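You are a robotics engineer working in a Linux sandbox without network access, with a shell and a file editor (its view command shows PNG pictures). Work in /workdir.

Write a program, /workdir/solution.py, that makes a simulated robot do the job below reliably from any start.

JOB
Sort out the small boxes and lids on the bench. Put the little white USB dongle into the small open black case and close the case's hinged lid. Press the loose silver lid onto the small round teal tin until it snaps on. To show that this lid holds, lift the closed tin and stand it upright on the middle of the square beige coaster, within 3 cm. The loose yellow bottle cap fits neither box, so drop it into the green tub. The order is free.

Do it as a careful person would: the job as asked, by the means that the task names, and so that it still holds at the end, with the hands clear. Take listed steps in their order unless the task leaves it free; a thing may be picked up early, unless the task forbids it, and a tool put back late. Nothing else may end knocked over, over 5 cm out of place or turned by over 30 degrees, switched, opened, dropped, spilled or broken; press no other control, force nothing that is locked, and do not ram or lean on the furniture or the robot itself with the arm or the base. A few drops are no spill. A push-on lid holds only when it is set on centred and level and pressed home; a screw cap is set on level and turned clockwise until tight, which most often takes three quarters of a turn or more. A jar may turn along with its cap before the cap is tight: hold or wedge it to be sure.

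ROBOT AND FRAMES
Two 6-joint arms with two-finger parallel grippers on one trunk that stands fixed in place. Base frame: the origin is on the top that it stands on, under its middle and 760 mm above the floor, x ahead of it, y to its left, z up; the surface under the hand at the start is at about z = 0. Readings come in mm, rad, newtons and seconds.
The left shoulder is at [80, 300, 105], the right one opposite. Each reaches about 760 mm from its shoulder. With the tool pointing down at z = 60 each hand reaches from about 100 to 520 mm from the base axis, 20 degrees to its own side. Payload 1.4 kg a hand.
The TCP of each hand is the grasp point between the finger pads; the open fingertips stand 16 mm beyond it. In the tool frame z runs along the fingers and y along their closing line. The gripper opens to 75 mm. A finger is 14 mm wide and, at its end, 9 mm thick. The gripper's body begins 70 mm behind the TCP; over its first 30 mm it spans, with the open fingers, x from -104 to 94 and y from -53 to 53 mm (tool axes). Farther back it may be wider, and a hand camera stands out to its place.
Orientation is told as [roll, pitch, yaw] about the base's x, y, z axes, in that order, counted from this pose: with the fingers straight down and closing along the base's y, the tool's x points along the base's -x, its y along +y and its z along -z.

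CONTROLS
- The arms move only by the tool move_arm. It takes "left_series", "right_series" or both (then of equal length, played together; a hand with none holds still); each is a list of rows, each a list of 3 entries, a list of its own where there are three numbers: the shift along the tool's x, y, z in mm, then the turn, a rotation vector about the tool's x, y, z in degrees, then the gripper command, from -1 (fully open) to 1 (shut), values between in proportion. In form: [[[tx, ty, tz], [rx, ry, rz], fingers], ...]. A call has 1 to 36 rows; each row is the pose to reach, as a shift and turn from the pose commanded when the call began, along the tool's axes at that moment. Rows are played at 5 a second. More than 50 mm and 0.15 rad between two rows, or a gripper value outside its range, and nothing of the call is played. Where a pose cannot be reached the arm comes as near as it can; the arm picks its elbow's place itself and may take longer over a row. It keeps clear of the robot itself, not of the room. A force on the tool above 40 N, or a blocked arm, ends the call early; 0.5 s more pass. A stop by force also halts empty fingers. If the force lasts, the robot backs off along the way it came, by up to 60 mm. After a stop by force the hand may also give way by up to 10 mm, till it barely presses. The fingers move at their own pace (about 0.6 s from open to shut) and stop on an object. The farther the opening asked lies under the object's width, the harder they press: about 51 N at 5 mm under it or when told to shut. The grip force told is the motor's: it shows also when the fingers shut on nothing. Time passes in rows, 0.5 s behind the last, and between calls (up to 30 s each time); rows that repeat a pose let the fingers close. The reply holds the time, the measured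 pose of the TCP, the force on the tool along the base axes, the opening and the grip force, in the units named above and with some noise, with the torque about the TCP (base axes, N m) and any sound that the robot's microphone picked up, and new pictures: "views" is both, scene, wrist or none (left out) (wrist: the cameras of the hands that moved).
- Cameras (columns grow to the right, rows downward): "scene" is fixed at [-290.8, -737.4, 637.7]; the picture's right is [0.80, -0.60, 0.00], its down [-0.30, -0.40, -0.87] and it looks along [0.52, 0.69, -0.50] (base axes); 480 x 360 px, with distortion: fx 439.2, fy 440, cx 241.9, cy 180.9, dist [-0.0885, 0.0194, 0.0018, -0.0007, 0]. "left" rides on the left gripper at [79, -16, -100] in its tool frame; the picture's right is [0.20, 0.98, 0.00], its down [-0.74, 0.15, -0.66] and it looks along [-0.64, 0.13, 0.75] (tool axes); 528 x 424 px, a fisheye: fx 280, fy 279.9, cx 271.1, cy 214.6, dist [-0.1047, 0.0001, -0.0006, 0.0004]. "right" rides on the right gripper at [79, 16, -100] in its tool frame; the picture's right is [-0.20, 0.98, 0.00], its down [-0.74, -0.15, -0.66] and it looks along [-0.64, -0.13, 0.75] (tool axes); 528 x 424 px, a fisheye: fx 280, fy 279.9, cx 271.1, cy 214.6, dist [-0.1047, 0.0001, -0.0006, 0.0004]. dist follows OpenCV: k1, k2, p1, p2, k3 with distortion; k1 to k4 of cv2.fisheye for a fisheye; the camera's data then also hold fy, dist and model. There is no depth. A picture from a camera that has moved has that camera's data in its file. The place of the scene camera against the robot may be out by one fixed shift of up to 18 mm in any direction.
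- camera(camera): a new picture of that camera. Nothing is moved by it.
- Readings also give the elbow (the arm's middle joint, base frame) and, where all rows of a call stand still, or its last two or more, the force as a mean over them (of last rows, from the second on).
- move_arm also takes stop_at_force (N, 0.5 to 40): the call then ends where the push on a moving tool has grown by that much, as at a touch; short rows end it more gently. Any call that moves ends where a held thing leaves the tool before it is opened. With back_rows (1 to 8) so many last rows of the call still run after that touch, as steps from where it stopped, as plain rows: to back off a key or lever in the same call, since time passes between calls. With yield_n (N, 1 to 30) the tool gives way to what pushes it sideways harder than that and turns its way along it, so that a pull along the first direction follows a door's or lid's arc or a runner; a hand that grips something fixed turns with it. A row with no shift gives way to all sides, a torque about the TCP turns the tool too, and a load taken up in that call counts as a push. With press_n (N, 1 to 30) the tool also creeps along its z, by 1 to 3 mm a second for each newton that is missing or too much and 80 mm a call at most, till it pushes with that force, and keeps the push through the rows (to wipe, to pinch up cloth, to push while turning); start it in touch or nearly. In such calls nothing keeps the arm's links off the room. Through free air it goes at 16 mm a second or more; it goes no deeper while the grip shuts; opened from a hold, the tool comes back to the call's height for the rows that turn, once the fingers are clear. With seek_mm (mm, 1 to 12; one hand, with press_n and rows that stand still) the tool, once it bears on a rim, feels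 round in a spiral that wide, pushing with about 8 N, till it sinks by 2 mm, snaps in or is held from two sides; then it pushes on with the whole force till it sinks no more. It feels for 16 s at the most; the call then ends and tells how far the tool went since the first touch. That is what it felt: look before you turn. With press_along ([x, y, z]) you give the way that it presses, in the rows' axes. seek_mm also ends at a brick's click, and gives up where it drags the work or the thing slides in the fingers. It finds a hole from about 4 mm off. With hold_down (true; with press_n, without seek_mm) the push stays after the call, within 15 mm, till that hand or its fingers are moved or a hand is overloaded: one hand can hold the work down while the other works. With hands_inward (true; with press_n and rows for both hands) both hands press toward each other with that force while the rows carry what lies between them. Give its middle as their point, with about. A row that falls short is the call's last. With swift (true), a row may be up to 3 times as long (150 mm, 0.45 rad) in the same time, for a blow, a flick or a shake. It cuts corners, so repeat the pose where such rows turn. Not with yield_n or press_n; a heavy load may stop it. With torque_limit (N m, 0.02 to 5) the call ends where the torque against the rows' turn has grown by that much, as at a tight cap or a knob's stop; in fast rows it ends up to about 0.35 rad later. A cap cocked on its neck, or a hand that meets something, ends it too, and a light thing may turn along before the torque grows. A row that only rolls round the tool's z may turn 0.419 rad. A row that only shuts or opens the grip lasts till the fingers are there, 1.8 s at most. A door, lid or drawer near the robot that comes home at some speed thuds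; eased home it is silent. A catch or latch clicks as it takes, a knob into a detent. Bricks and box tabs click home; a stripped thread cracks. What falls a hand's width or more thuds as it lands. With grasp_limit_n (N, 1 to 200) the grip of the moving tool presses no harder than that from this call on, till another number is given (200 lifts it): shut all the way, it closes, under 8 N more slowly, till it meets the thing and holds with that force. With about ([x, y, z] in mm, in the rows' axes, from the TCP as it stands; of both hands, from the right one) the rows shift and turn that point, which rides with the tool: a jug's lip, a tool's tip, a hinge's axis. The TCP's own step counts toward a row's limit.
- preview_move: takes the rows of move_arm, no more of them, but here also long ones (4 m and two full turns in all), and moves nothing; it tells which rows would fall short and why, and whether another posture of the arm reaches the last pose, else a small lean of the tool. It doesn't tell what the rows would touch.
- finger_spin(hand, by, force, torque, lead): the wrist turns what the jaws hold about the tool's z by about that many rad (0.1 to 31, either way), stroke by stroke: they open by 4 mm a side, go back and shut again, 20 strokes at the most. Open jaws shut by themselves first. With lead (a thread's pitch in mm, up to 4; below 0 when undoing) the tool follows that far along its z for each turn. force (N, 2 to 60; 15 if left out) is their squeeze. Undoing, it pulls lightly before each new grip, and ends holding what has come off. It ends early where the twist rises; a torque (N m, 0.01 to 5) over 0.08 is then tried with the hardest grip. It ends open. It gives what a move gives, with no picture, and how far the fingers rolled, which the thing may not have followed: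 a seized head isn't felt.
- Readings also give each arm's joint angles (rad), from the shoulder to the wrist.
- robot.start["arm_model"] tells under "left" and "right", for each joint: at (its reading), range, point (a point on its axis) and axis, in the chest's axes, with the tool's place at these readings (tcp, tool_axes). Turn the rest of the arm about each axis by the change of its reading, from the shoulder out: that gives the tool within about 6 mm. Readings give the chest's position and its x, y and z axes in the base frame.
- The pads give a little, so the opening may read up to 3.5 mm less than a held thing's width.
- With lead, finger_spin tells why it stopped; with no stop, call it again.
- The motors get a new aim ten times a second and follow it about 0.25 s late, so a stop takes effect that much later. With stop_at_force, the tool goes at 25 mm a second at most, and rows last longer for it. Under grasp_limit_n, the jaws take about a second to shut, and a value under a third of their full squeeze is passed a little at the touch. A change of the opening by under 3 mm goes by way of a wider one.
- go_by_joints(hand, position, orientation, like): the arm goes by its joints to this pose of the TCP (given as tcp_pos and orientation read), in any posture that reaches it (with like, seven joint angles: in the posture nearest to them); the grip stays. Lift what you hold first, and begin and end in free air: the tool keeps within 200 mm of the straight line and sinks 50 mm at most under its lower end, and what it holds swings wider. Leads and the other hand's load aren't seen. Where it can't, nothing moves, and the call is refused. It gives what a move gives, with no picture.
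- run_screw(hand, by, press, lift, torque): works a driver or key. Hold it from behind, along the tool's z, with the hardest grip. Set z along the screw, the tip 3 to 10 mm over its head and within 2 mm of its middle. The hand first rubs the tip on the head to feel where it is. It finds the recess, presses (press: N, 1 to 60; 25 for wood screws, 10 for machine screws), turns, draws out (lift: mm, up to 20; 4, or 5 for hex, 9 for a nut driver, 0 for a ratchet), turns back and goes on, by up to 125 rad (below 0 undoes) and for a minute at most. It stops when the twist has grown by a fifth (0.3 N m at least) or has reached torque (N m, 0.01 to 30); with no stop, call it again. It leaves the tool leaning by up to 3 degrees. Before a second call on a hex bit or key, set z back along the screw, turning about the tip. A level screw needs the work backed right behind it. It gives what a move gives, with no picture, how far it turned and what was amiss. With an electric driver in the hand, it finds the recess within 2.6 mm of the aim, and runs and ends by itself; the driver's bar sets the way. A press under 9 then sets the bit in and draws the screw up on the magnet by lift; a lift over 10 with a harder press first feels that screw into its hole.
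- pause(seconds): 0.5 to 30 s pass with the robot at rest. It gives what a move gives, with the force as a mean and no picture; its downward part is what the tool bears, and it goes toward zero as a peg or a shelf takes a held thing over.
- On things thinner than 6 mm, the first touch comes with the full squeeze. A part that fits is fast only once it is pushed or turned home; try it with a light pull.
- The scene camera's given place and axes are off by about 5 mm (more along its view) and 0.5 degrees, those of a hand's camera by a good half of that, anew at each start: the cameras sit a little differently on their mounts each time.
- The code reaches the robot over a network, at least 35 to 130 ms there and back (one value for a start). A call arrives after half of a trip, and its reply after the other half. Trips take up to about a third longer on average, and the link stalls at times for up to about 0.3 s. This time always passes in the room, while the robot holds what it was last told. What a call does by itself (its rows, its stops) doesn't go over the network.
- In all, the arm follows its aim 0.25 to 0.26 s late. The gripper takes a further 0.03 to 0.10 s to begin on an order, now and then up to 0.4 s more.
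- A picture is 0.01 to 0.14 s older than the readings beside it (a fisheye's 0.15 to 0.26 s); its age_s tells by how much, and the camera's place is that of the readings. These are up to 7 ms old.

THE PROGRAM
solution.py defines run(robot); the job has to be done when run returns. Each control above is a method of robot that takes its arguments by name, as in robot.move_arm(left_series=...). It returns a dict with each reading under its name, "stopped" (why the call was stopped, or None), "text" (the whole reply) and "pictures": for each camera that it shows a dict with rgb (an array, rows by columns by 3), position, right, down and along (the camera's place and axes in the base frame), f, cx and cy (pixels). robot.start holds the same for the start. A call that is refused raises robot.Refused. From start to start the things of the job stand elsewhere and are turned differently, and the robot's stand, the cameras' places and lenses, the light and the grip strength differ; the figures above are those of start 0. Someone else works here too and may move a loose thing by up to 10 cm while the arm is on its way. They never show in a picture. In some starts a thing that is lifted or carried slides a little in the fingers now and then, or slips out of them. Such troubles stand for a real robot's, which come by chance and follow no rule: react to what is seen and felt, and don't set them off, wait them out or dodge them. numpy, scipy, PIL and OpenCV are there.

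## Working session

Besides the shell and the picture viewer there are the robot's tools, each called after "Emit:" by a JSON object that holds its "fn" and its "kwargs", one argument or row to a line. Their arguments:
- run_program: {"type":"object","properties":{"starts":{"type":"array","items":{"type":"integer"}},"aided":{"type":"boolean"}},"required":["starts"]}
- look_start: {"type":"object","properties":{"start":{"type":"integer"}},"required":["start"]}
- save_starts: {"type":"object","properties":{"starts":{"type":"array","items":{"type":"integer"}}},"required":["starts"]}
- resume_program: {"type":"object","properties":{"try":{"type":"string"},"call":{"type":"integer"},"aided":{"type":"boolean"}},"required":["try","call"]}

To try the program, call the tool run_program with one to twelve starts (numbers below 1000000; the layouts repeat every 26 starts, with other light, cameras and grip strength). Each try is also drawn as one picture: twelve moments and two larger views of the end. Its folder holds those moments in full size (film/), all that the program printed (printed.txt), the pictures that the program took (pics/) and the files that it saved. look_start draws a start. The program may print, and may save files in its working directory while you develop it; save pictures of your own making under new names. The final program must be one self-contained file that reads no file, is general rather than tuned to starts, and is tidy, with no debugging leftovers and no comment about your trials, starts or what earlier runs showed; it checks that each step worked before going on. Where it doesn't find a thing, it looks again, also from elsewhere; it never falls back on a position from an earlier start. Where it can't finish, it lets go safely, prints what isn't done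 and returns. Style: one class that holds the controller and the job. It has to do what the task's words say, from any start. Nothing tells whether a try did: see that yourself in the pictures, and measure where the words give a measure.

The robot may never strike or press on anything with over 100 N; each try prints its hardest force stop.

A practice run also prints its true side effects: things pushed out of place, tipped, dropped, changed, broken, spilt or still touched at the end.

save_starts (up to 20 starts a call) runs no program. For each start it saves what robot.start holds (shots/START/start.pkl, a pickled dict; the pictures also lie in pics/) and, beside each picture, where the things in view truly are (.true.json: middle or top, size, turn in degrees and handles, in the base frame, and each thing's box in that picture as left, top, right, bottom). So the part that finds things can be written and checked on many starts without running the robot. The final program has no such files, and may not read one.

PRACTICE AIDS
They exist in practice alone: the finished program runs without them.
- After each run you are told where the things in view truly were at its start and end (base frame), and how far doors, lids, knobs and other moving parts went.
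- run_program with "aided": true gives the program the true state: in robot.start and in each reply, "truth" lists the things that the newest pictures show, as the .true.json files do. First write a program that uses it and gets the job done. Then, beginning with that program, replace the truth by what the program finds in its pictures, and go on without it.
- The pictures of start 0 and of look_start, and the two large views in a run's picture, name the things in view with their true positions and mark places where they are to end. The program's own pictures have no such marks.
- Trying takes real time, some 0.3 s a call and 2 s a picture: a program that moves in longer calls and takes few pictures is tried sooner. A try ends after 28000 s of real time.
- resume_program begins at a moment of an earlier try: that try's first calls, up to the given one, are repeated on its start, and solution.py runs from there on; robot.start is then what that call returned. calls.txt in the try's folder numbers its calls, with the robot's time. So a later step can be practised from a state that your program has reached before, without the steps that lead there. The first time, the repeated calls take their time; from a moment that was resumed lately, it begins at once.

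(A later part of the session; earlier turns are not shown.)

```bash
cd /workdir && cat src/b_kin.py src/c_map.py
```

```text
class Job:
    """The controller of both arms and the job that they do."""

    def __init__(self, robot):
        self.robot = robot
        self.reading = robot.start
        self.setbacks = (RuntimeError, robot.Refused)
        self.arms = {hand: self.describe_arm(hand) for hand in HANDS}
        self.views = []
        self.matches = {}
        self.things = {}
        self.dongle_stowed = self.lid_proven = False

    # ------------------------------------------------------------------ kinematics

    def describe_arm(self, hand):
        model = self.reading["arm_model"][hand]
        chest = np.array(self.reading["chest position"], float)
        picture = self.reading["pictures"][hand]
        place, axes = self.read_pose(hand)
        camera = squared_up(np.transpose([picture[key] for key in ("right", "down", "along")]))
        axis = np.array(model["axis"])[JOINTS]
        return Record(
            at=np.array(model["at"])[JOINTS], limits=np.array(model["range"])[JOINTS],
            point=np.array(model["point"])[JOINTS] + chest, axis=axis / norm(axis)[:, None],
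            tcp=np.array(model["tcp"]) + chest, axes=squared_up(np.transpose(model["tool_axes"])),
            eye=axes.T @ (picture["position"] - place), eye_axes=axes.T @ camera,
            flaws=np.zeros(len(FLAWS)), aim=(place, axes), opening=OPEN, held=None, mounted=False)

    def read_pose(self, hand):
        angles = self.reading[hand + "_orientation"]
        return (np.array(self.reading[hand + "_tcp_pos"], float),
                Rotation.from_euler("xyz", angles).as_matrix() @ DOWN)

    def read_joints(self, hand):
        return np.array(self.reading[hand + "_joint angles"], float)[JOINTS]

    def read_gap(self, hand):
        return self.reading[hand + "_finger_gap"]

    def chain(self, hand, q):
        """Tool place and axes, joint points and joint axes of the flawless arm."""
        arm = self.arms[hand]
        turns = turn(arm.axis * (q - arm.at)[..., None])
        axes, shift = np.eye(3), np.zeros(q.shape[:-1] + (3,))
        points, directions = [], []
        for i in range(6):
            points.append(axes @ arm.point[i] + shift)
            axes = axes @ turns[..., i, :, :]
            directions.append(axes @ arm.axis[i])
            shift = points[-1] - axes @ arm.point[i]
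        return axes @ arm.tcp + shift, axes @ arm.axes, np.stack(points, -2), np.stack(directions, -2)

    def tool_pose(self, hand, q, flaws=None):
        """Where the tool truly is at the joint readings q."""
        arm = self.arms[hand]
        flaws = arm.flaws if flaws is None else flaws
        place, _, points, directions = self.chain(hand, q)
        ends = np.concatenate([points[..., 1:, :], place[..., None, :]], -2)
        weights = np.array([0.0, 12.0, 9.0, 4.0, 0.0, 9.0])[:, None]
        beyond = np.triu(np.ones((6, 6)))
        levers = beyond @ (weights * (points + ends) / 2) - beyond @ weights * points
        load = np.sum(np.cross(levers, -UP) * directions, -1) / 1000
        place, axes, _, _ = self.chain(hand, q + flaws[..., :6] + flaws[..., 6:12] * load)
        lean = turn(flaws[..., 12:14] @ np.eye(2, 3))
        foot = arm.point[0] * (1, 1, 0)
        place = place + rotate(axes, flaws[..., 17:20])
        return foot + rotate(lean, place - foot) + flaws[..., 14:17], lean @ axes

    def solve(self, hand, place, axes, q=None):
        """Joint readings that give true tool poses, and how far they stay inside their limits."""
        arm = self.arms[hand]
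        place = np.broadcast_to(place, np.broadcast_shapes(np.shape(place), axes.shape[:-1]))
        if q is None:
            offset = place - arm.point[0]
            q = arm.at * (0, 1, 1, 1, 1, 0) + np.arctan2(offset[..., 1:2], offset[..., :1]) * np.eye(6)[0]
        q = np.broadcast_to(q, place.shape[:-1] + (6,))
        for _ in range(25):
            now, now_axes = self.tool_pose(hand, q)
            miss = np.concatenate([place - now, 200 * turn_between(now_axes, axes)], -1)
            if norm(miss).max() < 0.02:
                break
            tcp, _, points, directions = self.chain(hand, q + arm.flaws[:6])
            slopes = np.concatenate([np.cross(directions, tcp[..., None, :] - points), 200 * directions], -1)
            normal = slopes @ np.swapaxes(slopes, -1, -2) + 25 * np.eye(6)
            step = np.linalg.solve(normal, slopes @ miss[..., None])[..., 0]
            q = q + step / np.maximum(1, np.abs(step).max(-1, keepdims=True) / 0.4)
        margin = np.minimum(q - arm.limits[:, 0], arm.limits[:, 1] - q).min(-1)
        return q, np.where(norm(miss) < 0.5, margin, -1.0)

    # ------------------------------------------------------------------ calibration

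    def fit_camera_mount(self, hand, picture):
        """Place the camera on its hand, from the outline of the fingers against the wall."""
        arm = self.arms[hand]
        along = np.linspace(0, 1, 10)[:, None]
        side = np.repeat(FINGER_EDGES[:, 0] * MIRROR[hand], len(along))

        def edge_points(shift):
            points = FINGER_EDGES[:, None, 1:4] + (along + shift) * (FINGER_EDGES[:, None, 4:] - FINGER_EDGES[:, None, 1:4])
            points = points.reshape(-1, 3)
            points[:, 1] = side * (points[:, 1] + self.read_gap(hand) / 2)
            return points

        def pixels(mount, points):
            return project(picture, (points - arm.eye - mount[:3]) @ arm.eye_axes @ turn(mount[3:]))

        points = edge_points(0)
        inside = np.c_[np.full(len(side), 4), side * (self.read_gap(hand) / 2 + 3), np.full(len(side), -20)]
        is_tip = points[:, 2] > 10
        image = blur(picture["rgb"].astype(np.float32), 0.7)
        spread = np.array([3.0] * 3 + [0.004] * 3)
        mount = np.zeros(6)
        for reach in (25, 12, 12, 8, 4, 4):
            guess = pixels(mount, points)
            tangent = pixels(mount, edge_points(0.01)) - guess
            normal = tangent[:, ::-1] * (-1, 1) / norm(tangent)[:, None]
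            normal *= np.sign(np.sum((guess - pixels(mount, inside)) * normal, 1))[:, None]
            offsets = np.arange(reach, -reach - 0.1, -0.5)
            profile = sample(image, guess[:, None] + offsets[:, None] * normal[:, None])
            slope = norm(profile[:, 2:] - profile[:, :-2])
            middle = slope[:, 1:-1]
            peaks = (middle >= slope[:, 2:]) & (middle > slope[:, :-2])
            peaks &= middle > np.maximum(6, 0.4 * slope.max(1))[:, None]
            rows, first = np.arange(len(points)), peaks.argmax(1) + 1
            fine = peak_offset(slope[rows, first - 1], slope[rows, first], slope[rows, first + 1])
            found = guess + normal * (offsets[first + 1] - 0.5 * fine)[:, None]
            used = peaks.any(1) & ~(is_tip & (reach > 8))

            def misfit(trial):
                return np.r_[np.sum((pixels(trial, points) - found) * normal, 1) * used / 0.5, trial / spread]

            mount = least_squares(misfit, mount, loss="soft_l1", x_scale=spread).x
        if np.sum(used & (np.abs(misfit(mount)[:len(used)]) < 2)) < 0.6 * len(used):
            return False
        arm.eye, arm.eye_axes = arm.eye + mount[:3], arm.eye_axes @ turn(mount[3:])
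        return True

    def camera_pose(self, hand, q, flaws=None):
        arm = self.arms[hand]
        place, axes = self.tool_pose(hand, q, flaws)
        return place + axes @ arm.eye, axes @ arm.eye_axes

    def finger_points(self, gap, side):
        """Corners of the sections of one finger, in the tool frame."""
        z, back, front, thick = FINGER.T
        return np.concatenate([np.c_[x, side * (gap / 2 + y), z] for x in (back, front) for y in (0 * z, thick)])

    def add_view(self, hand, picture):
        """Keep a wrist picture, with masks of where it shows the room and the bare bench."""
        arm = self.arms[hand]
        rgb = picture["rgb"].astype(np.float32)
        rows, columns = np.indices(rgb.shape[:2])
        hidden = (np.hypot(columns - picture["cx"], rows - picture["cy"]) > 0.95 * picture["f"]).astype(np.uint8)
        hidden[rows > picture["cy"] + 0.3 * picture["f"]] = 1
        parts = [self.finger_points(self.read_gap(hand), side) for side in (-1, 1)]
        for part in parts + ([arm.held.points] if arm.held else []):
            corners = project(picture, (part - arm.eye) @ arm.eye_axes)
            cv2.fillConvexPoly(hidden, cv2.convexHull(corners.astype(np.int32)), 1)
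        clear = cv2.erode(1 - hidden, np.ones((5, 5)), borderValue=0)
        smooth = blur(rgb, 1.5)
        tint = smooth / (smooth.sum(2, keepdims=True) + 10)
        grey = smooth.mean(2)
        dark = (clear > 0) & (grey < np.percentile(grey[clear > 0], 50))
        odd = (norm(tint - np.median(tint[dark], 0)) > 0.09) | (grey > 135)
        tones = np.log(rgb + 8)
        view = Record(hand=hand, lens=picture, q=self.read_joints(hand), play=np.zeros(6), grain=None,
                      tones=tones - np.median(tones[dark], 0), clear=clear.astype(np.float32),
                      bare=cv2.erode(clear * ~odd, np.ones((7, 7))).astype(np.float32))
        view.place, view.axes = self.camera_pose(hand, view.q)
        self.views.append(view)
        return view

    @staticmethod
    def grid(area, height, step):
        x, y = np.meshgrid(np.arange(area[0], area[1], step), np.arange(area[2], area[3], step), indexing="ij")
        return np.stack([x, y, np.full_like(x, height)], -1)

    @staticmethod
    def pixels_of(view, points):
        return project(view.lens, (points - view.place) @ view.axes)

    @staticmethod
    def footprint(view, points):
        """Length on a level plane that one pixel covers at these points."""
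        offset = points - view.place
        return np.sum(offset ** 2, -1) / np.maximum(-offset[..., 2], 1) / view.lens["f"]

    def map_grain(self, view):
        """The grain of the bench in this view, as seen from straight above."""
        points = self.grid(BENCH, 0.0, GRAIN)
        pixels = self.pixels_of(view, points)
        shade = sample(view.tones.mean(2), pixels)
        valid = ((sample(view.bare, pixels) > 0.99) & (self.footprint(view, points) < 2.6)).astype(np.float32)
        fine, coarse = (blur(shade * valid, sigma) / (blur(valid, sigma) + 1e-3) for sigma in (1, 5))
        view.grain = Record(image=(fine - coarse) * valid, valid=valid, place=view.place, axes=view.axes)

    @staticmethod
    def match_grain(one, other, search, half=14, step=18):
        """Rays of two views, each in its camera's axes, that meet the same spots of the bench."""
        shared = cv2.blur(one.valid * other.valid, (2 * half + 1,) * 2)
        edge = half + search
        found = []
        for i, j in np.argwhere(shared[edge:-edge:step, edge:-edge:step] > 0.85) * step + edge:
            fit = cv2.matchTemplate(other.image[i - edge:i + edge + 1, j - edge:j + edge + 1],
                                    one.image[i - half:i + half + 1, j - half:j + half + 1], cv2.TM_CCOEFF_NORMED)
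            k, m = np.unravel_index(fit.argmax(), fit.shape)
            if fit[k, m] > 0.6 and 0 < k < 2 * search and 0 < m < 2 * search:
                found.append([[i, j], [i + k - search + peak_offset(*fit[k - 1:k + 2, m]),
                                       j + m - search + peak_offset(*fit[k, m - 1:m + 2])]])
        if len(found) < 7:
            return None
        spots = np.array(found) * GRAIN + (BENCH[0], BENCH[2])
        _, agree = cv2.findHomography(spots[:, 0], spots[:, 1], cv2.RANSAC, 2.0)
        if agree is None or agree.sum() < 7:
            return None
        spots = spots[agree[:, 0] > 0] @ np.eye(2, 3)
        return np.stack([(spots[:, k] - grain.place) @ grain.axes for k, grain in enumerate((one, other))], 1)

    def link_views(self, fresh, search):
        """Match each fresh view with those that overlap it most, of both hands."""
        for i in fresh:
            self.map_grain(self.views[i])
        self.matches = {pair: rays for pair, rays in self.matches.items() if not set(pair) & set(fresh)}
        for i in fresh:
            view = self.views[i]
            overlap = [np.sum(view.grain.valid * other.grain.valid) for other in self.views]
            ranked = [j for j in np.argsort(overlap)[::-1] if j != i]
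            for j in ranked[:5] + [j for j in ranked if self.views[j].hand != view.hand][:2]:
                if (i, j) not in self.matches and (j, i) not in self.matches:
                    rays = self.match_grain(view.grain, self.views[j].grain, search)
                    if rays is not None:
                        self.matches[i, j] = rays

    def match_misfit(self):
        """How far matched rays miss each other on the bench, and its slope by each camera's pose."""
        pairs = np.concatenate([np.tile(pair, (len(rays), 1)) for pair, rays in self.matches.items()])
        place = np.array([view.place for view in self.views])[pairs]
        rays = rotate(np.array([view.axes for view in self.views])[pairs], np.concatenate(list(self.matches.values())))
        rays *= -place[..., 2:] / rays[..., 2:]
        heights = place[..., 2].sum(1)
        sign = (480 / heights)[:, None] * (1, -1)      # a misfit in mm alone would pull the cameras down
        misfit = np.sum(sign[..., None] * (place + rays)[..., :2], 1)
        by_shift = sign[..., None, None] * (np.eye(2, 3) - (rays[..., :2] / rays[..., 2:])[..., None] * UP)
        by_turn = np.cross(rays[..., None, :], by_shift)
        by_shift[..., 2] -= (misfit / heights[:, None])[:, None]
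        rows, columns = np.broadcast_arrays(np.arange(misfit.size).reshape(-1, 1, 2, 1),
                                            6 * pairs[..., None, None] + np.arange(6))
        slopes = np.concatenate([by_shift, by_turn], -1)
        return misfit, sparse.csr_matrix((slopes.ravel(), (rows.ravel(), columns.ravel())),
                                         (misfit.size, 6 * len(self.views)))

    def adjust(self, tolerances):
        """Fit the arms' flaws and each view's joint play to all matches of the grain."""
        count, size = len(self.views), len(FLAWS)
        spread = np.r_[FLAWS, FLAWS, np.full(6 * count, PLAY)]
        nudges = np.r_[np.zeros((1, size)), np.diag(FLAWS) * 1e-3][:, None]
        for tolerance in tolerances if self.matches else ():
            poses = np.zeros((6 * count, len(spread)))
            for k, hand in enumerate(HANDS):
                own = [i for i, view in enumerate(self.views) if view.hand == hand]
                if not own:
                    continue
                q = np.array([self.views[i].q + self.views[i].play for i in own])
                place, axes = self.camera_pose(hand, q, self.arms[hand].flaws + nudges)
                slopes = np.concatenate([place[1:] - place[0], turn_between(axes[0], axes[1:])], -1) * 1e3
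                for n, i in enumerate(own):
                    poses[6 * i:6 * i + 6, k * size:(k + 1) * size] = slopes[:, n].T
                    poses[6 * i:6 * i + 6, 2 * size + 6 * i:2 * size + 6 * i + 6] = slopes[:6, n].T * PLAY / FLAWS[:6]
            misfit, slopes = self.match_misfit()
            weight = np.repeat(1 / (1 + (norm(misfit) / tolerance) ** 2), 2)
            state = np.concatenate([self.arms[hand].flaws for hand in HANDS] + [view.play for view in self.views])
            normal = poses.T @ ((slopes.T @ sparse.diags(weight) @ slopes) @ poses) + np.eye(len(spread))
            pull = poses.T @ (slopes.T @ (weight * misfit.ravel())) + state / spread
            state = state - spread * np.linalg.solve(normal, pull)
            for k, hand in enumerate(HANDS):
                self.arms[hand].flaws = state[k * size:(k + 1) * size]
            for view, play in zip(self.views, state[2 * size:].reshape(-1, 6)):
                view.play = play
                view.place, view.axes = self.camera_pose(view.hand, view.q + play)

    def calibrate(self):
        """Bring all views so far into one frame; tell whether the grain bears it out."""
        for search, loose in ((24, 20), (10, 5), (3, 1)):
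            self.link_views(range(len(self.views)), search)
            self.adjust((loose, loose, 2, 0.8, 0.8))
        linked = [self.views[i].hand for i in set(np.ravel(list(self.matches)))]
        return all(linked.count(hand) >= 5 for hand in HANDS) and np.median(norm(self.match_misfit()[0])) < 1
```

```bash
cd /workdir && cat src/d_find.py src/e_plan.py
```

```text
    # ------------------------------------------------------------------ finding things

    def evidence(self, views, points, step, colour):
        """Edge direction (as a doubled angle) and colour match on a level grid, pooled over views."""
        total = np.zeros(points.shape[:2] + (3,), np.float32)
        weights = np.full(points.shape[:2], 1e-4, np.float32)
        for view in views:
            pixels = self.pixels_of(view, points)
            footprint = self.footprint(view, points).astype(np.float32)
            seen = cv2.erode(sample(view.clear, pixels), np.ones((3, 3))) * (footprint < 3.5)
            if not seen.any():
                continue
            image = sample(view.tones, pixels)
            across, along = np.gradient(blur(image, max(0.5, 0.6 / step)), step, axis=(0, 1))
            xx, yy, xy = (np.mean(a * b, 2) for a, b in ((across, across), (along, along), (across, along)))
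            strength = xx + yy + (0.035 / np.maximum(footprint, 0.8)) ** 2
            weight = seen / np.maximum(footprint, 0.8) ** 2
            total += weight[..., None] * np.dstack([(xx - yy) / strength, 2 * xy / strength, colour_match(image, colour)])
            weights += weight
        return np.moveaxis(total / weights[..., None], 2, 0).copy()

    def floor_under(self, name, points):
        """The height on which the named thing would rest at these points: the bench or the coaster."""
        coaster, size = self.things.get("coaster"), SHAPES["coaster"].size
        if coaster is None or not SHAPES[name].grip:
            return np.zeros(points.shape[:-1])
        return size[3] * (outside(points, coaster.place, coaster.yaw, size) < 0)

    def scan(self, name, views, area, floor, step, yaws):
        """The best fit of a shape that rests on this floor with its middle in the area."""
        look = SHAPES[name]
        pad = int(max(norm(edge[:, :2]).max() for edge in look.edges.values()) / step) + 3
        points = self.grid(area + pad * step * np.array([-1, 1, -1, 1]), floor, step)
        fields = {height: self.evidence(views, points + height * UP, step, look.colour) for height in look.edges}
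        middles = points[pad:-pad, pad:-pad]
        rests = self.floor_under(name, middles) == floor

        def shifted(height, points, yaw):
            offsets = np.rint(points[:, :2] @ turn(UP * yaw)[:2, :2].T / step).astype(int) + pad
            return [fields[height][:, i:i + rests.shape[0], j:j + rests.shape[1]] for i, j in offsets]

        fits = []
        for yaw in yaws:
            edges = np.zeros(rests.shape, np.float32)
            for height, edge in look.edges.items():
                for field, angle in zip(shifted(height, edge, yaw), 2 * (edge[:, 2] + yaw)):
                    edges += field[0] * np.float32(np.cos(angle)) + field[1] * np.float32(np.sin(angle))
            colour = sum(field[2] for field in shifted(*look.patch, yaw)) / len(look.patch[1])
            score = rests * edges / sum(map(len, look.edges.values())) * np.minimum(colour / 0.5, 1)
            best = np.unravel_index(score.argmax(), score.shape)
            fits.append(Record(place=middles[best].copy(), yaw=yaw, score=float(score[best])))
        return max(fits, key=lambda fit: fit.score)

    def search(self, name, views, near=None, within=0):
        """Where the named thing shows best in these views: on the whole bench, or near a place."""
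        def around(place, reach):
            return np.repeat(place[:2], 2) + reach * np.array([-1, 1, -1, 1])

        period = SHAPES[name].period
        area = np.array([50.0, 460.0, -600.0, 500.0]) if near is None else around(near, within)
        fits = []
        for floor in np.unique(self.floor_under(name, self.grid(area, 0.0, 4))):
            part = around(self.things["coaster"].place, 72) if floor and near is None else area
            rough = self.scan(name, views, part, floor, GRAIN, np.radians(np.arange(0, period or 1, 6)))
            yaws = rough.yaw + np.radians(np.arange(-6, 7) if period else [0])
            fits.append(self.scan(name, views, around(rough.place, 4), floor, 0.4, yaws))
        return max(fits, key=lambda fit: fit.score)

    def thing(self, name):
        if name not in self.things:
            raise RuntimeError(f"the {name} was not found")
        return self.things[name]

    def look(self, hand):
        """Take a wrist picture and tie it into the map."""
        view = self.add_view(hand, self.photograph(hand))
        for search in (8, 3):
            self.link_views([len(self.views) - 1], search)
            self.adjust((5, 0.8, 0.8) if search > 3 else (0.8, 0.8))
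        return view

    def in_sight(self, name, view):
        """The share of a thing's outline that this view shows well."""
        thing = self.things[name]
        height, edge = next(iter(SHAPES[name].edges.items()))
        points = thing.place + at_height(edge, height) @ turn(UP * thing.yaw).T
        seen = sample(view.clear, self.pixels_of(view, points)[None])[0]
        return np.mean(seen * (self.footprint(view, points) < 1.5))

    def follow(self, name, view):
        """Bring a thing's place up to date from one view; tell whether the view shows it."""
        least = SHAPES[name].least
        found = self.search(name, [view], self.things[name].place, 8)
        if found.score < 1.3 * least:
            elsewhere = self.search(name, [view], self.things[name].place, 130)
            found = elsewhere if elsewhere.score > found.score + 0.1 else found
        if found.score > least:
            self.things[name] = found
        return found.score > least

    def shows_inside(self, box, name, view):
        """Whether the view shows a patch of the named thing's colour through the mouth of a box."""
        thing, size = self.things[box], SHAPES[box].size
        points = self.grid(np.repeat(thing.place[:2], 2) + (-80, 80, -80, 80), WALL + SHAPES[name].size[3], 1.0)
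        mouth = points + (view.place - points) * (size[3] - points[..., 2:]) / (view.place[2] - points[..., 2:])
        inner = np.maximum(*(outside(spots, thing.place, thing.yaw, size) for spots in (points, mouth))) < -WALL - 1
        pixels = self.pixels_of(view, points)
        match = colour_match(sample(view.tones, pixels), SHAPES[name].colour) * sample(view.clear, pixels) * inner
        return cv2.blur(match, (6, 6)).max() > 0.8

    def shows_tin(self, view, foot, up=UP):
        """Whether the view shows the teal bands of a tin that stands, or hangs, with its foot there."""
        facing = np.arctan2(*(view.place - foot)[1::-1]) + np.linspace(-0.8, 0.8, 9)
        ring = 23 * np.c_[np.cos(facing), np.sin(facing)]
        points = foot + at_height(ring, 0) + np.array([10, 14, 55, 58])[:, None, None] * up
        return colour_match(sample(view.tones, self.pixels_of(view, points)), TEAL).mean()

    def measure_lid(self, hand, view):
        """Find how the lid, alone or on its tin, now sits between the pads."""
        arm = self.arms[hand]
        held = arm.held
        height, = SHAPES[held.name].edges
        ring = at_height(disc(2), 0)
        spokes = np.r_[ring, ring[ring[:, 0] < -0.5]]       # the top edge, and the skirt's edge toward the camera
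        drop = np.where(np.arange(len(spokes)) < len(ring), 0, -10.3)[:, None] * UP
        lit = (spokes[:, 0] < -0.5) & (drop[:, 2] == 0)
        tones = blur(view.tones, 0.8)
        best = np.r_[held.foot + height * bearing(0, held.tilt)[2], held.tilt]
        for spans, count, width in (((12, 12, 0.45), 25, 1.0), ((1.5, 1.5, 0.06), 13, 0.5)):
            x, z, tilt = (steps.ravel() for steps in np.meshgrid(*np.outer(spans, np.linspace(-1, 1, count))))
            trials = best + np.c_[x, 0 * x, z, tilt]
            inner, outer = (trials[:, None, :3] + (radius * spokes + drop) @ bearing(0, trials[:, 3])
                            for radius in (24 - width, 24 + width))
            rise = np.subtract(*(sample(tones, project(view.lens, (points - arm.eye) @ arm.eye_axes))
                                 for points in (inner, outer)))
            score = np.tanh(3 * np.where(lit, rise.mean(2), np.abs(rise).mean(2))).mean(1)
            score -= 0.003 * np.hypot(x, z) + 0.04 * np.abs(tilt)
            best = trials[score.argmax()]
        if score.max() > 0.3:
            arm.held = self.hold(held.name, best[:3] - height * bearing(0, best[3])[2], best[3], held.width)
        return score.max()

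    def take_stock(self, swing):
        """Picture the whole bench from above, calibrate the arms on it and find every thing anew."""
        for hand in HANDS:
            for heading in (0, 20, -20):
                if not self.arms[hand].mounted:
                    self.travel(hand, self.posture(hand, *np.add(FACING_WALL, (0, heading, 0, 0, 0, 0))))
                    self.arms[hand].mounted = self.fit_camera_mount(hand, self.photograph(hand))
        self.views, self.matches = [], {}
        for hand in HANDS:
            self.park(self.other(hand))
            for pose in SURVEY + (0, swing, 0, 2 * swing, 0, 0):
                self.travel(hand, self.posture(hand, *pose))
                self.add_view(hand, self.photograph(hand))
        self.park(HANDS[1])
        self.things = {}
        if not self.calibrate():
            for arm in self.arms.values():
                arm.flaws = np.zeros(len(FLAWS))
            raise RuntimeError("the pictures of the bench do not fit together")
        for name, look in SHAPES.items():
            found = self.search(name, self.views)
            if found.score > look.least:
                self.things[name] = found
        for rivals in RIVALS:
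            if all(name in self.things for name in rivals):
                del self.things[min(rivals, key=lambda name: self.things[name].score)]

    # ------------------------------------------------------------------ planning

    @staticmethod
    def other(hand):
        return HANDS[hand == HANDS[0]]

    def posture(self, hand, radius, heading, height, yaw, pitch, roll):
        """Joints for a pose told about the arm's own foot, in degrees that count toward the middle."""
        heading, yaw, roll = np.radians([heading, yaw, roll]) * MIRROR[hand]
        facing = turn(UP * heading)
        place = self.arms[hand].point[0] * (1, 1, 0) + facing @ (radius, 0, height)
        q, _ = self.solve(hand, place, facing @ turn([roll, 0, 0]) @ turn([0, np.radians(pitch), 0]) @ bearing(yaw, 0))
        return np.clip(q, *(self.arms[hand].limits + (0.04, -0.04)).T)

    def hand_points(self, hand, opening):
        """Points on the fingers, the gripper's body and its camera, in the tool frame."""
        fingers = [self.finger_points(opening, side) for side in (-1, 1)]
        between = [(points + np.roll(points, 2 * len(FINGER), 0)) / 2 for points in fingers]
        body = self.grid((-104, 100, -54, 55), -70.0, 18).reshape(-1, 3)
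        camera = self.arms[hand].eye + self.grid((-18, 19, -20, 21), 25.0, 18).reshape(-1, 3)
        wrist = at_height(outline(90, 90, 45, (-55, 0), 8), -190)
        return np.concatenate(fingers + between + [body, camera, wrist])

    @staticmethod
    def hold(name, foot, tilt, width):
        """A thing in the fingers: the middle of its foot in the tool frame, and the tilt that keeps it level."""
        *plan_view, height = SHAPES[name].size
        rim = outline(*plan_view, count=12)
        points = np.concatenate([at_height(rim, z) for z in (0, height / 2, height)])
        return Record(name=name, width=width, foot=foot, tilt=tilt, points=foot + points @ bearing(0, tilt))

    def clearance(self, points, ignore=None, within=None):
        """The least distance from each set of points to what stands on the bench; within a box, to its walls."""
        blocks = [(np.array([x, y, 0]), 0.0, size, False) for x, y, size in FIXTURES]
        for name, thing in self.things.items():
            if name != ignore:
                blocks.append((thing.place, thing.yaw, SHAPES[name].size, name == within))
            if name != ignore and name == "open case":
                blocks += [(thing.place + turn(UP * thing.yaw) @ (0, y, 0), thing.yaw, size, False) for y, size in OPEN_LID]
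        least = np.inf
        for place, yaw, size, hollow in blocks:
            aside = outside(points, place, yaw, size)
            aside = -aside - WALL if hollow else aside
            above = points[..., 2] - place[2] - size[3]
            distance = np.hypot(np.maximum(aside, 0), np.maximum(above, 0)) + np.minimum(np.maximum(aside, above), 0)
            least = np.minimum(least, distance.min(-1))
        return least

    def choose(self, hands, path, opening, anchor=PINCH, yaws=YAWS, tilts=TILTS, leans=0.0, **exempt):
        """The best hand and bearing of the tool for taking its anchor point along a path.

        The merit is about 3 for an easy plan, below -5 where the hand would touch something and
        below -50 where it does not reach.
        """
        yaw, tilt = (values.ravel() for values in np.meshgrid(yaws, tilts))
        axes = bearing(yaw, tilt + np.broadcast_to(leans, len(path))[:, None])
        places = np.asarray(path)[:, None] - axes @ anchor
        options = []
        for hand in hands:
            q, margin = self.solve(hand, places, axes)
            points = places[..., None, :] + self.hand_points(hand, opening) @ np.swapaxes(axes, -1, -2)
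            room, margin = self.clearance(points, **exempt).min(0), margin.min(0)
            detour = np.abs(q[0] - self.read_joints(hand)).max(-1)
            merit = (np.minimum(room, 8) / 4 + np.minimum(room, 25) / 40 + 3 * np.minimum(margin, 0.15)
                     - 1.5 * np.abs(tilt) - 0.1 * np.abs(q[-1, :, 5]) - 0.1 * np.abs(q[-1, :, 0])
                     + 0.3 * (detour < 0.2) - 10 * (room < -3) - 100 * (margin < 0.04))
            k = merit.argmax()
            options.append(Record(hand=hand, axes=bearing(yaw[k], tilt[k]), tilt=tilt[k], anchor=anchor, path=path,
                                  opening=opening, q=q[0, k], merit=merit[k], room=room[k]))
        return max(options, key=lambda option: option.merit)

    def yaws_facing(self, name):
        """Yaws that keep the camera, and the flat of the fingers, off the hinge side of the case."""
        return self.thing(name).yaw + YAWS[:13] if name == "open case" else YAWS

    def grasp_plan(self, name, onward):
        """The grasp from which the hand also gets on best with the thing."""
        thing, look = self.thing(name), SHAPES[name]
        options = []
        for skew, width, shift, drawback in DONGLE_GRIPS if name == "dongle" else [(0, look.size[1], 0, 0)]:
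            yaws = thing.yaw + np.radians([skew, skew + 180]) if look.period else YAWS
            spot = thing.place + turn(UP * thing.yaw) @ (shift, 0, 0)
            for hand, tilt in product(HANDS, TILTS):
                grip = look.grip + 7 * abs(np.sin(tilt))
                path = [spot + z * UP for z in (max(60, look.size[3] + 30), look.size[3] + 16, grip)]
                plan = self.choose([hand], path, width + LEEWAY, yaws=yaws, tilts=[tilt], ignore=name)
                plan.held = self.hold(name, PINCH - grip * bearing(0, tilt)[2], tilt, width)
                plan.merit -= drawback
                options.append(plan)
        options = sorted(options, key=lambda plan: -plan.merit)[:14]
        return max(options, key=lambda plan: plan.merit + max(onward(plan.hand, plan.held).merit, -8))

    def vantage_plan(self, name, hands=HANDS):
        """A pose from which the camera looks steeply down on a thing, past the fingers and their load."""
        spot = self.thing(name).place + (TALLEST + 12) * UP
        return self.choose(hands, [spot], 50, np.array([50, 0, TIP]), self.yaws_facing(name))

    def filling_plan(self, box, hand, held):
        """The way into a box, as deep as its walls allow and a little off its hinge side."""
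        thing, rim = self.thing(box), SHAPES[box].size[3]
        spot = thing.place + turn(UP * thing.yaw) @ (0, -3, 0)
        for depth in (22, 16, 10, 4, -4):
            plan = self.choose([hand], [spot + z * UP for z in (rim + 28, rim + 10, rim - depth)], held.width + 8,
                               held.foot, tilts=[held.tilt], ignore=held.name, within=box)
            if plan.room > 4:
                break
        plan.merit += depth / 25
        return plan

    def closing_plan(self):
        """The way down behind the open lid of the case and over its hinge."""
        case = self.thing("open case")
        angles = np.radians(np.arange(100, 15, -10))
        arc = HINGE + np.c_[0 * angles, 16 * np.sin(angles) - 42 * np.cos(angles), 42 * np.sin(angles) + 16 * np.cos(angles)]
        path = case.place + np.r_[[(0, 70, 110), (0, 70, 72)], arc, [(0, -12, 56)]] @ turn(UP * case.yaw).T
        return self.choose(HANDS, path, 0, yaws=self.yaws_facing("open case"), ignore="open case")

    def capping_plan(self, hand, held):
        path = [self.thing("open tin").place + z * UP for z in (100, 80, 90, LID_SEAT)]
        return self.choose([hand], path, held.width + LEEWAY, held.foot, tilts=[held.tilt], leans=[HOOK, HOOK, 0, 0], ignore="open tin")

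    def standing_plan(self, spot, hand, held):
        path = [spot + z * UP for z in (30, 10, 0)]
        return self.choose([hand], path, held.width + LEEWAY, held.foot, tilts=[held.tilt], ignore=held.name)

    def free_spot(self):
        """A bare place near the middle of the bench, where both hands reach."""
        spots = self.grid((150, 400, -300, 300), 0.0, 15).reshape(-1, 3)
        return spots[np.argmax(10 * np.minimum(self.clearance(spots[:, None]), 65) - norm(spots - (260, 0, 0)))]
```

```bash
cd /workdir && cat src/f_move.py src/g_job.py; cat devtail.py src/devtail.py 2>/dev/null
```

```text
    # ------------------------------------------------------------------ moving

    def play(self, hand, places, axes, rest=2, **options):
        """Send poses, as the robot reads them, in as many calls as they need; tell what stopped them."""
        arm = self.arms[hand]
        grip = float(np.clip(1 - 2 * arm.opening / OPEN, -1, 1))
        poses = list(zip(places, axes)) + [(places[-1], axes[-1])] * rest
        for first in range(0, len(poses), 36):
            start, start_axes = arm.aim
            batch = poses[first:first + 36]
            rows = [[((place - start) @ start_axes).tolist(),
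                     np.degrees(turn_between(start_axes, frame) @ start_axes).tolist(), grip] for place, frame in batch]
            self.reading = self.robot.move_arm(**{hand + "_series": rows}, **options)
            stopped = self.reading["stopped"] or next((key for key in self.reading if "out of reach" in key), "")
            arm.aim = self.read_pose(hand) if stopped else batch[-1]
            if "row's line" in stopped:
                ends = [start] + [place for place, _ in batch]
                line = np.linspace(ends[:-1], ends[1:], 9, axis=1)
                row, part = np.unravel_index(norm(line - arm.aim[0]).argmin(), line.shape[:2])
                arm.aim = line[row, part], batch[row][1]
            if arm.held and ("left the tool" in stopped or self.read_gap(hand) < 0.4 * arm.held.width):
                name, arm.held = arm.held.name, None
                raise RuntimeError(f"the {name} slipped out of the fingers")
            if stopped:
                return stopped
        return ""

    @staticmethod
    def require_free(stopped):
        if stopped:
            raise RuntimeError(f"a move was cut short: {stopped}")

    def stay(self, hand, rows, **options):
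        place, axes = self.arms[hand].aim
        return self.play(hand, [place], [axes], rows - 1, **options)

    def photograph(self, hand):
        self.stay(hand, 2, views="wrist")
        return self.reading["pictures"][hand]

    def set_fingers(self, hand, opening):
        arm = self.arms[hand]
        if opening != arm.opening:
            arm.opening, arm.held = opening, None
            self.stay(hand, 6)

    def aimed_joints(self, hand):
        """The joints that belong to the pose last commanded."""
        arm = self.arms[hand]
        q = self.read_joints(hand)
        place, axes = self.tool_pose(hand, q)
        read, read_axes = self.read_pose(hand)
        return self.solve(hand, place + arm.aim[0] - read, axes @ read_axes.T @ arm.aim[1], q)[0]

    def aim_at(self, hand, q, rest):
        place, axes, _, _ = self.chain(hand, q)
        return self.play(hand, [place], [axes], rest)

    def run_through(self, hand, corners, step, **options):
        """Move through postures, straight in the joints, easing in and out."""
        corners = np.array([self.aimed_joints(hand), *corners])
        fine = np.concatenate([np.linspace(a, b, 12)[:-1] for a, b in zip(corners, corners[1:])] + [corners[-1:]])
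        places, axes, _, _ = self.chain(hand, fine)
        effort = np.maximum(norm(np.diff(places, axis=0)) / step,
                            norm(turn_between(axes[:-1], axes[1:])) / min(0.12, step / 80))
        run = np.r_[0, np.cumsum(effort + 1e-9)]
        paces = np.ones(int(np.ceil(run[-1])) + 1)
        paces[[0, -1]] = 0.5
        spots = np.cumsum(paces) / paces.sum() * run[-1]
        places, axes, _, _ = self.chain(hand, np.stack([np.interp(spots, run, joint) for joint in fine.T], 1))
        return self.play(hand, places, axes, **options)

    def raised(self, hand, q):
        """The posture lifted to each cruising height, leaning outward where the wrist needs it."""
        place, axes = self.tool_pose(hand, q)
        leans = turn(-np.arange(0, 0.9, 0.1)[:, None] * self.chain(hand, q)[3][1])
        lifts = np.maximum(CRUISE - place[2], 0)
        options, margin = self.solve(hand, place + lifts[:, None, None] * UP, leans @ axes, q)
        return options[np.arange(len(lifts)), (margin > 0.02).argmax(1)]

    def travel(self, hand, goal):
        """Go to a posture over everything in the way; what the hand holds stays as low as it may."""
        arm = self.arms[hand]
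        points = self.hand_points(hand, self.read_gap(hand))
        if arm.held:
            points = np.r_[points, arm.held.points]
        routes = np.linspace(self.raised(hand, self.read_joints(hand)), self.raised(hand, goal), 20)
        places, axes = self.tool_pose(hand, routes)
        swept = places[..., None, :] + points @ np.swapaxes(axes, -1, -2)
        room = self.clearance(swept).min(0)
        if not arm.held and norm(places[0, 0, :2] - places[-1, 0, :2]) > 60:
            room = np.minimum(room, swept[..., 2].min((0, 2)) - TALLEST)
        best = np.argmax(np.minimum(room, 18) - CRUISE / 50)
        self.require_free(self.run_through(hand, [routes[0, best], routes[-1, best], goal], 25 if arm.held else 40))

    def park(self, hand):
        goal = self.posture(hand, *PARK)
        if np.abs(goal - self.read_joints(hand)).max() > 0.15:
            self.travel(hand, goal)

    def anchor_place(self, plan):
        place, axes = self.tool_pose(plan.hand, self.read_joints(plan.hand))
        return place + axes @ plan.anchor

    def slide(self, plan, path, step=12, lean=0.0, **options):
        """Take the plan's anchor point along straight lines, leaning the tool about it; tell what stopped it."""
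        q = self.read_joints(plan.hand)
        present = turn_between(plan.axes, self.tool_pose(plan.hand, q)[1]) @ plan.axes[:, 1]
        corners = np.c_[[self.anchor_place(plan), *path], [present] + [lean] * len(path)]
        fine = np.concatenate([np.linspace(a, b, 4)[1:] for a, b in zip(corners, corners[1:])])
        axes = plan.axes @ turn(fine[:, 3:] * (0, 1, 0))
        q, margin = self.solve(plan.hand, fine[:, :3] - axes @ plan.anchor, axes, q)
        if margin.min() < 0:
            raise RuntimeError(f"the {plan.hand} hand does not reach that far")
        return self.run_through(plan.hand, q, step, **options)

    def move(self, plan, path, step=12, lean=0.0):
        self.require_free(self.slide(plan, path, step, lean))

    def settle(self, plan, target):
        """Go to the target and work off what the joints' friction leaves of the way."""
        hand = plan.hand
        goal, _ = self.solve(hand, target - plan.axes @ plan.anchor, plan.axes, self.read_joints(hand))
        self.move(plan, [target])
        for _ in range(4):
            if norm(self.anchor_place(plan) - target) > 1:
                self.require_free(self.aim_at(hand, self.aimed_joints(hand) + 0.7 * (goal - self.read_joints(hand)), 1))

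    def touch_down(self, plan, target, step=2.5):
        """Lower gently toward the target until something bears the hand; tell the height reached."""
        self.slide(plan, [target], step, stop_at_force=6)
        return self.anchor_place(plan)[2]

    def press_till_snap(self, plan):
        """Push straight down, harder and harder, with an aim that allows for the give of each joint."""
        hand = plan.hand
        rest = self.aimed_joints(hand)
        tcp, axes, points, directions = self.chain(hand, self.read_joints(hand))
        torques = np.cross(directions, tcp + axes @ plan.anchor - points) @ -UP / 1000
        for force in range(8, 40, 5):
            stopped = self.aim_at(hand, rest + (SOFTNESS + self.arms[hand].flaws[6:12]) * torques * force, 2)
            if stopped or "snap" in str(self.reading.get("heard")):
                break
        self.aim_at(hand, rest, 2)

    # ------------------------------------------------------------------ handling things

    def approach(self, name, planner):
        """Hover as planned and look; plan anew for as long as things turn out to lie elsewhere."""
        plan = planner()
        for _ in range(5):
            if plan.merit < -5:
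                raise RuntimeError(f"no hand gets at the {name}")
            self.park(self.other(plan.hand))
            self.travel(plan.hand, plan.q)
            if not self.arms[plan.hand].held:
                self.set_fingers(plan.hand, plan.opening)
            view = self.look(plan.hand)
            if self.arms[plan.hand].held and self.arms[plan.hand].held.name in ("lid", "closed tin"):
                self.measure_lid(plan.hand, view)
            for other in [key for key in self.things if key != name and self.in_sight(key, view) > 0.9]:
                self.follow(other, view)
            place = self.things[name].place
            if not self.follow(name, view):
                raise RuntimeError(f"the {name} is not where it was")
            old, plan = plan, planner()
            if (plan.merit > -5 and plan.hand == old.hand and np.abs(plan.q - old.q).max() < 0.2
                    and norm(self.things[name].place - place) < 10):
                return plan
        raise RuntimeError(f"the {name} does not stay put")

    def pick_up(self, name, onward):
        """Grasp a thing with the hand that can take it on from there, lift it and return that hand."""
        plan = self.approach(name, lambda: self.grasp_plan(name, onward))
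        hand, width = plan.hand, plan.held.width
        self.set_fingers(hand, plan.opening)
        self.move(plan, plan.path[1:2])
        self.settle(plan, plan.path[2])
        self.set_fingers(hand, 0)
        if not width - 7 < self.read_gap(hand) < width + 4:
            self.set_fingers(hand, max(plan.opening, self.read_gap(hand) + 6))
            raise RuntimeError(f"the fingers missed the {name}")
        place, axes = self.tool_pose(hand, self.read_joints(hand))
        foot = (np.r_[plan.path[2][:2], self.things.pop(name).place[2]] - place) @ axes * (1, 0, 1)
        self.arms[hand].held = self.hold(name, foot, plan.tilt, width)
        self.move(plan, [plan.path[2] + 28 * UP], 8)
        return hand

    def stand_down(self, plan):
        """Lower what the hand holds until it stands, let go and rise clear of it."""
        self.move(plan, plan.path[1:2])
        self.touch_down(plan, plan.path[2] - 2 * UP)
        self.set_fingers(plan.hand, plan.opening)
        self.move(plan, [plan.path[2] + 40 * UP])

    def recover(self):
        """Set down whatever a hand still holds, on a bare place, and take the hands out of the way."""
        for hand, arm in self.arms.items():
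            try:
                if arm.held:
                    plan = self.standing_plan(self.free_spot(), hand, arm.held)
                    self.travel(hand, plan.q)
                    self.stand_down(plan)
                self.park(hand)
                self.set_fingers(hand, OPEN)
            except self.setbacks as trouble:
                print(f"Setback: {trouble}")

    def lies_in(self, name, box):
        self.approach(box, lambda: self.vantage_plan(box))
        return self.shows_inside(box, name, self.views[-1])

    def put_away(self, name, box):
        """Put a small thing into an open box, unless it lies there already."""
        if self.lies_in(name, box):
            return
        hand = self.pick_up(name, lambda hand, held: self.filling_plan(box, hand, held))
        arm = self.arms[hand]
        plan = self.approach(box, lambda: self.filling_plan(box, hand, arm.held))
        self.settle(plan, plan.path[1])
        self.move(plan, plan.path[2:], 6)
        self.set_fingers(hand, plan.opening)
        self.move(plan, plan.path[:1])
        if not self.lies_in(name, box):
            raise RuntimeError(f"the {name} did not land in the {box}")

    def close_case(self):
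        plan = self.approach("open case", self.closing_plan)
        self.move(plan, plan.path[:2])
        self.move(plan, plan.path[2:], 5)
        height = self.touch_down(plan, plan.path[-1] - 14 * UP, 0.45)
        self.move(plan, [plan.path[-1] + 40 * UP])
        view = self.look(plan.hand)
        still_open, shut = (self.search(name, [view], self.things["open case"].place, 25) for name in RIVALS[0])
        if height > 53 or still_open.score > max(shut.score, SHAPES["open case"].least):
            raise RuntimeError("the lid of the case did not shut")
        del self.things["open case"]
        self.things["shut case"] = shut

    def seat_lid(self, hand, overshoot):
        """Hook the slanted lid over the rim, draw it home and level it; return the plan if it went on."""
        arm = self.arms[hand]
        self.approach("open tin", lambda: self.vantage_plan("open tin", [hand]))
        plan = self.capping_plan(hand, arm.held)
        if plan.merit < -5:
            raise RuntimeError("no hand gets at the tin")
        self.travel(hand, plan.q)
        view = self.look(hand)
        self.measure_lid(hand, view)
        middle = self.things["open tin"].place
        if self.shows_tin(view, middle) < 0.4:
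            return None
        plan = self.capping_plan(hand, arm.held)
        low_side = plan.axes[:, 0] * (1, 1, 0) / np.cos(plan.tilt)
        self.move(plan, [middle + 11 * low_side + z * UP for z in (96, 81.5)], 5, HOOK)
        self.move(plan, [middle - overshoot * low_side + 81.5 * UP], 2, HOOK)
        self.move(plan, [middle - (overshoot + 0.5) * low_side + 75.3 * UP], 2)
        self.move(plan, [middle + 74.5 * UP], 2)
        if self.touch_down(plan, middle + (LID_SEAT - 1) * UP) < 74:
            return plan
        self.move(plan, [middle + 100 * UP], 5)
        return None

    def cap_tin(self):
        hand = self.pick_up("lid", self.capping_plan)
        plan = next(filter(None, (self.seat_lid(hand, overshoot) for overshoot in (3, 5, 4))), None)
        if not plan:
            raise RuntimeError("the lid does not go onto the tin")
        self.press_till_snap(plan)
        self.set_fingers(hand, plan.opening)
        self.things["closed tin"] = self.things.pop("open tin")
        self.move(plan, [plan.path[0]])

    def stand_tin(self):
        """Lift the tin by its lid, which shows that the lid holds, and stand it on the coaster."""
        def onto_coaster(hand, held):
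            return self.standing_plan(self.thing("coaster").place + SHAPES["coaster"].size[3] * UP, hand, held)

        tin = self.thing("closed tin")
        hand = self.pick_up("closed tin", onto_coaster)
        arm = self.arms[hand]
        view = self.look(hand)
        self.measure_lid(hand, view)
        place, axes = self.tool_pose(hand, view.q + view.play)
        if self.shows_tin(view, place + axes @ arm.held.foot, axes @ bearing(0, arm.held.tilt)[2]) < 0.4:
            self.things["open tin"] = tin
            arm.held = self.hold("lid", PINCH * (1, 0, 0) + (TIP + 1) * UP, arm.held.tilt, arm.held.width)
            raise RuntimeError("the lid came off the tin")
        self.lid_proven = True
        plan = self.approach("coaster", lambda: onto_coaster(hand, arm.held))
        self.stand_down(plan)
        self.things["closed tin"] = Record(place=plan.path[2], yaw=0.0, score=0.0)

    # ------------------------------------------------------------------ the job

    def see_to_cap(self):
        self.put_away("cap", "tub")

    def see_to_case(self):
        if not (self.dongle_stowed and "shut case" in self.things):
            self.put_away("dongle", "open case")
            self.dongle_stowed = True
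            self.close_case()

    def see_to_tin(self):
        def off_middle():
            return norm((self.thing("closed tin").place - self.thing("coaster").place)[:2])

        if "closed tin" not in self.things:
            self.cap_tin()
        if not self.lid_proven or off_middle() > 20:
            self.stand_tin()
        self.approach("closed tin", lambda: self.vantage_plan("closed tin"))
        if off_middle() > 20:
            raise RuntimeError("the tin is not on the middle of the coaster")

    def run(self):
        chores = [("the yellow cap is not in the tub", self.see_to_cap),
                  ("the dongle is not shut in the case", self.see_to_case),
                  ("the tin does not stand closed on the coaster", self.see_to_tin)]
        for attempt in range(ROUNDS):
            try:
                self.take_stock((0, 7, -7)[attempt % 3])
                while chores:
                    chores[0][1]()
                    del chores[0]
            except self.setbacks as trouble:
                print(f"Setback: {trouble}")
                chores = chores[1:] + chores[:1]
            self.recover()
            if not chores:
                break
        for shortfall, _ in chores:
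            print(f"Not done: {shortfall}.")


def run(robot):
    Job(robot).run()


# ---- development harness
import pickle, time, traceback, copy
np.set_printoptions(precision=1, suppress=True, linewidth=200)
_out = open('debug.txt', 'w')
def dbg(*a):
    print(*a, file=_out); _out.flush()
_print = print
def print(*a, **k):
    if 'file' in k: return _print(*a, **k)
    _print(*a); dbg('PRINT', *a)
class Spy:
    def __init__(s, r): s.r = r; s.start = r.start; s.Refused = r.Refused; s.n = 0; s.job = None; s.log = []
    def __getattr__(s, name):
        def call(**k):
            res = getattr(s.r, name)(**k); s.n += 1
            if name == 'move_arm':
                h = 'left' if 'left_series' in k else 'right'; rows = k[h + '_series']
                q = np.array(res[h + '_joint angles'])[JOINTS]; p, R = s.job.tool_pose(h, q)
                extra = {a: b for a, b in res.items() if not a.startswith(('left_', 'right_', 'chest')) and a not in ('t', 'text', 'pictures', 'truth', 'stopped') and 'joints allow' not in a}
                who = '<'.join(f.name for f in traceback.extract_stack()[-3:-9:-1] if f.name not in ('wrap', 'run_through', 'stay', 'slide', 'aim_at', 'photograph'))
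                dbg('%3d t%.0f %s %s n%d' % (s.n, res['t'], h[0], '<'.join(who.split('<')[:2]), len(rows)), {a: b for a, b in k.items() if 'series' not in a} or '', 'tcp', p, 'z', np.degrees(R[:2, 2]), 'F', np.array(res[h + '_wrist_force']), 'gap', res[h + '_finger_gap'], (res['stopped'] or '')[:75], extra or '')
            s.log.append((name, k, {a: b for a, b in res.items() if a != 'pictures'}))
            return res
        return call
def _trace(name, show):
    f = getattr(Job, name)
    def wrap(self, *a, **k):
        t = time.time(); r = f(self, *a, **k); dbg('      *', name, show(self, a, k, r), '%.1fs' % (time.time() - t)); return r
    setattr(Job, name, wrap)
_trace('search', lambda s, a, k, r: '%s %dv %s -> %s yaw %.0f score %.2f' % (a[0], len(a[1]), a[3:], r.place, np.degrees(r.yaw), r.score))
_trace('approach', lambda s, a, k, r: '%s: %s yaw %.0f tilt %.0f merit %.2f room %.1f end %s' % (a[0], r.hand, np.degrees(np.arctan2(-r.axes[0, 1], r.axes[1, 1])), np.degrees(r.tilt), r.merit, r.room, r.path[-1]))
_trace('measure_lid', lambda s, a, k, r: '%.2f foot %s tilt %.1f' % (r, s.arms[a[0]].held.foot, np.degrees(s.arms[a[0]].held.tilt)))
_trace('pick_up', lambda s, a, k, r: '%s foot %s tilt %.1f gap %.1f' % (a[0], s.arms[r].held.foot, np.degrees(s.arms[r].held.tilt), s.read_gap(r)))
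_trace('shows_tin', lambda s, a, k, r: '%.2f' % r)
_trace('shows_inside', lambda s, a, k, r: '%s %s' % (a[1], r))
_trace('touch_down', lambda s, a, k, r: '%.1f' % r)
_trace('look', lambda s, a, k, r: 'view %d matches %d play %s' % (len(s.views) - 1, sum(len(m) for p, m in s.matches.items() if len(s.views) - 1 in p), np.degrees(r.play).round(2).tolist()))
_trace('calibrate', lambda s, a, k, r: '%s %s' % (r, [np.degrees(s.arms[h].flaws[:6]) for h in HANDS]))
_trace('fit_camera_mount', lambda s, a, k, r: '%s %s' % (r, s.arms[a[0]].eye))
_add = Job.add_view; _all = []
def add_view(self, hand, picture):
    v = _add(self, hand, picture); v.call = self.robot.n; v.held = copy.deepcopy(self.arms[hand].held); v.gap = self.read_gap(hand); v.things = dict(self.things); _all.append(v); return v
Job.add_view = add_view
RESUME = None
EXPERIMENT = Job.run
def run(robot):
    spy = Spy(robot)
    if RESUME:
        d, _ = pickle.load(open('/workdir/runs/%s/state.pkl' % RESUME[0], 'rb')); job = spy.job = Job.__new__(Job); job.__dict__.update(d)
        job.robot = spy; job.setbacks = (RuntimeError, robot.Refused); job.reading = robot.start; spy.n = RESUME[1]
        later = [v for v in job.views if v.call > RESUME[1]]
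        job.views = [v for v in job.views if v.call <= RESUME[1]]; job.matches = {k: m for k, m in job.matches.items() if max(k) < len(job.views)}
        if later: job.things = later[0].things
        for v in job.views:
            v.tones = v.tones.astype(np.float32); v.clear = v.clear.astype(np.float32); v.bare = v.bare.astype(np.float32)
        job.matches = {}
        for v in job.views: job.map_grain(v)
        job.link_views(range(len(job.views)), 3); job.adjust((1, .8, .8))
        for h in HANDS:
            a = job.arms[h]; a.aim = job.read_pose(h); a.held = None; a.opening = round(job.read_gap(h))
    else:
        job = spy.job = Job(spy)
    try:
        EXPERIMENT(job)
    except Exception:
        print(traceback.format_exc()[-1500:])
    finally:
        job.views = [v for v in job.views if not any(v is w for w in _all)] + _all; job.setbacks = None
        for v in job.views:
            v.grain = None; v.tones = v.tones.astype(np.float16); v.clear = v.clear.astype(np.uint8); v.bare = v.bare.astype(np.uint8)
        pickle.dump(({k: v for k, v in job.__dict__.items() if k != 'robot'}, spy.log), open('state.pkl', 'wb'))
```

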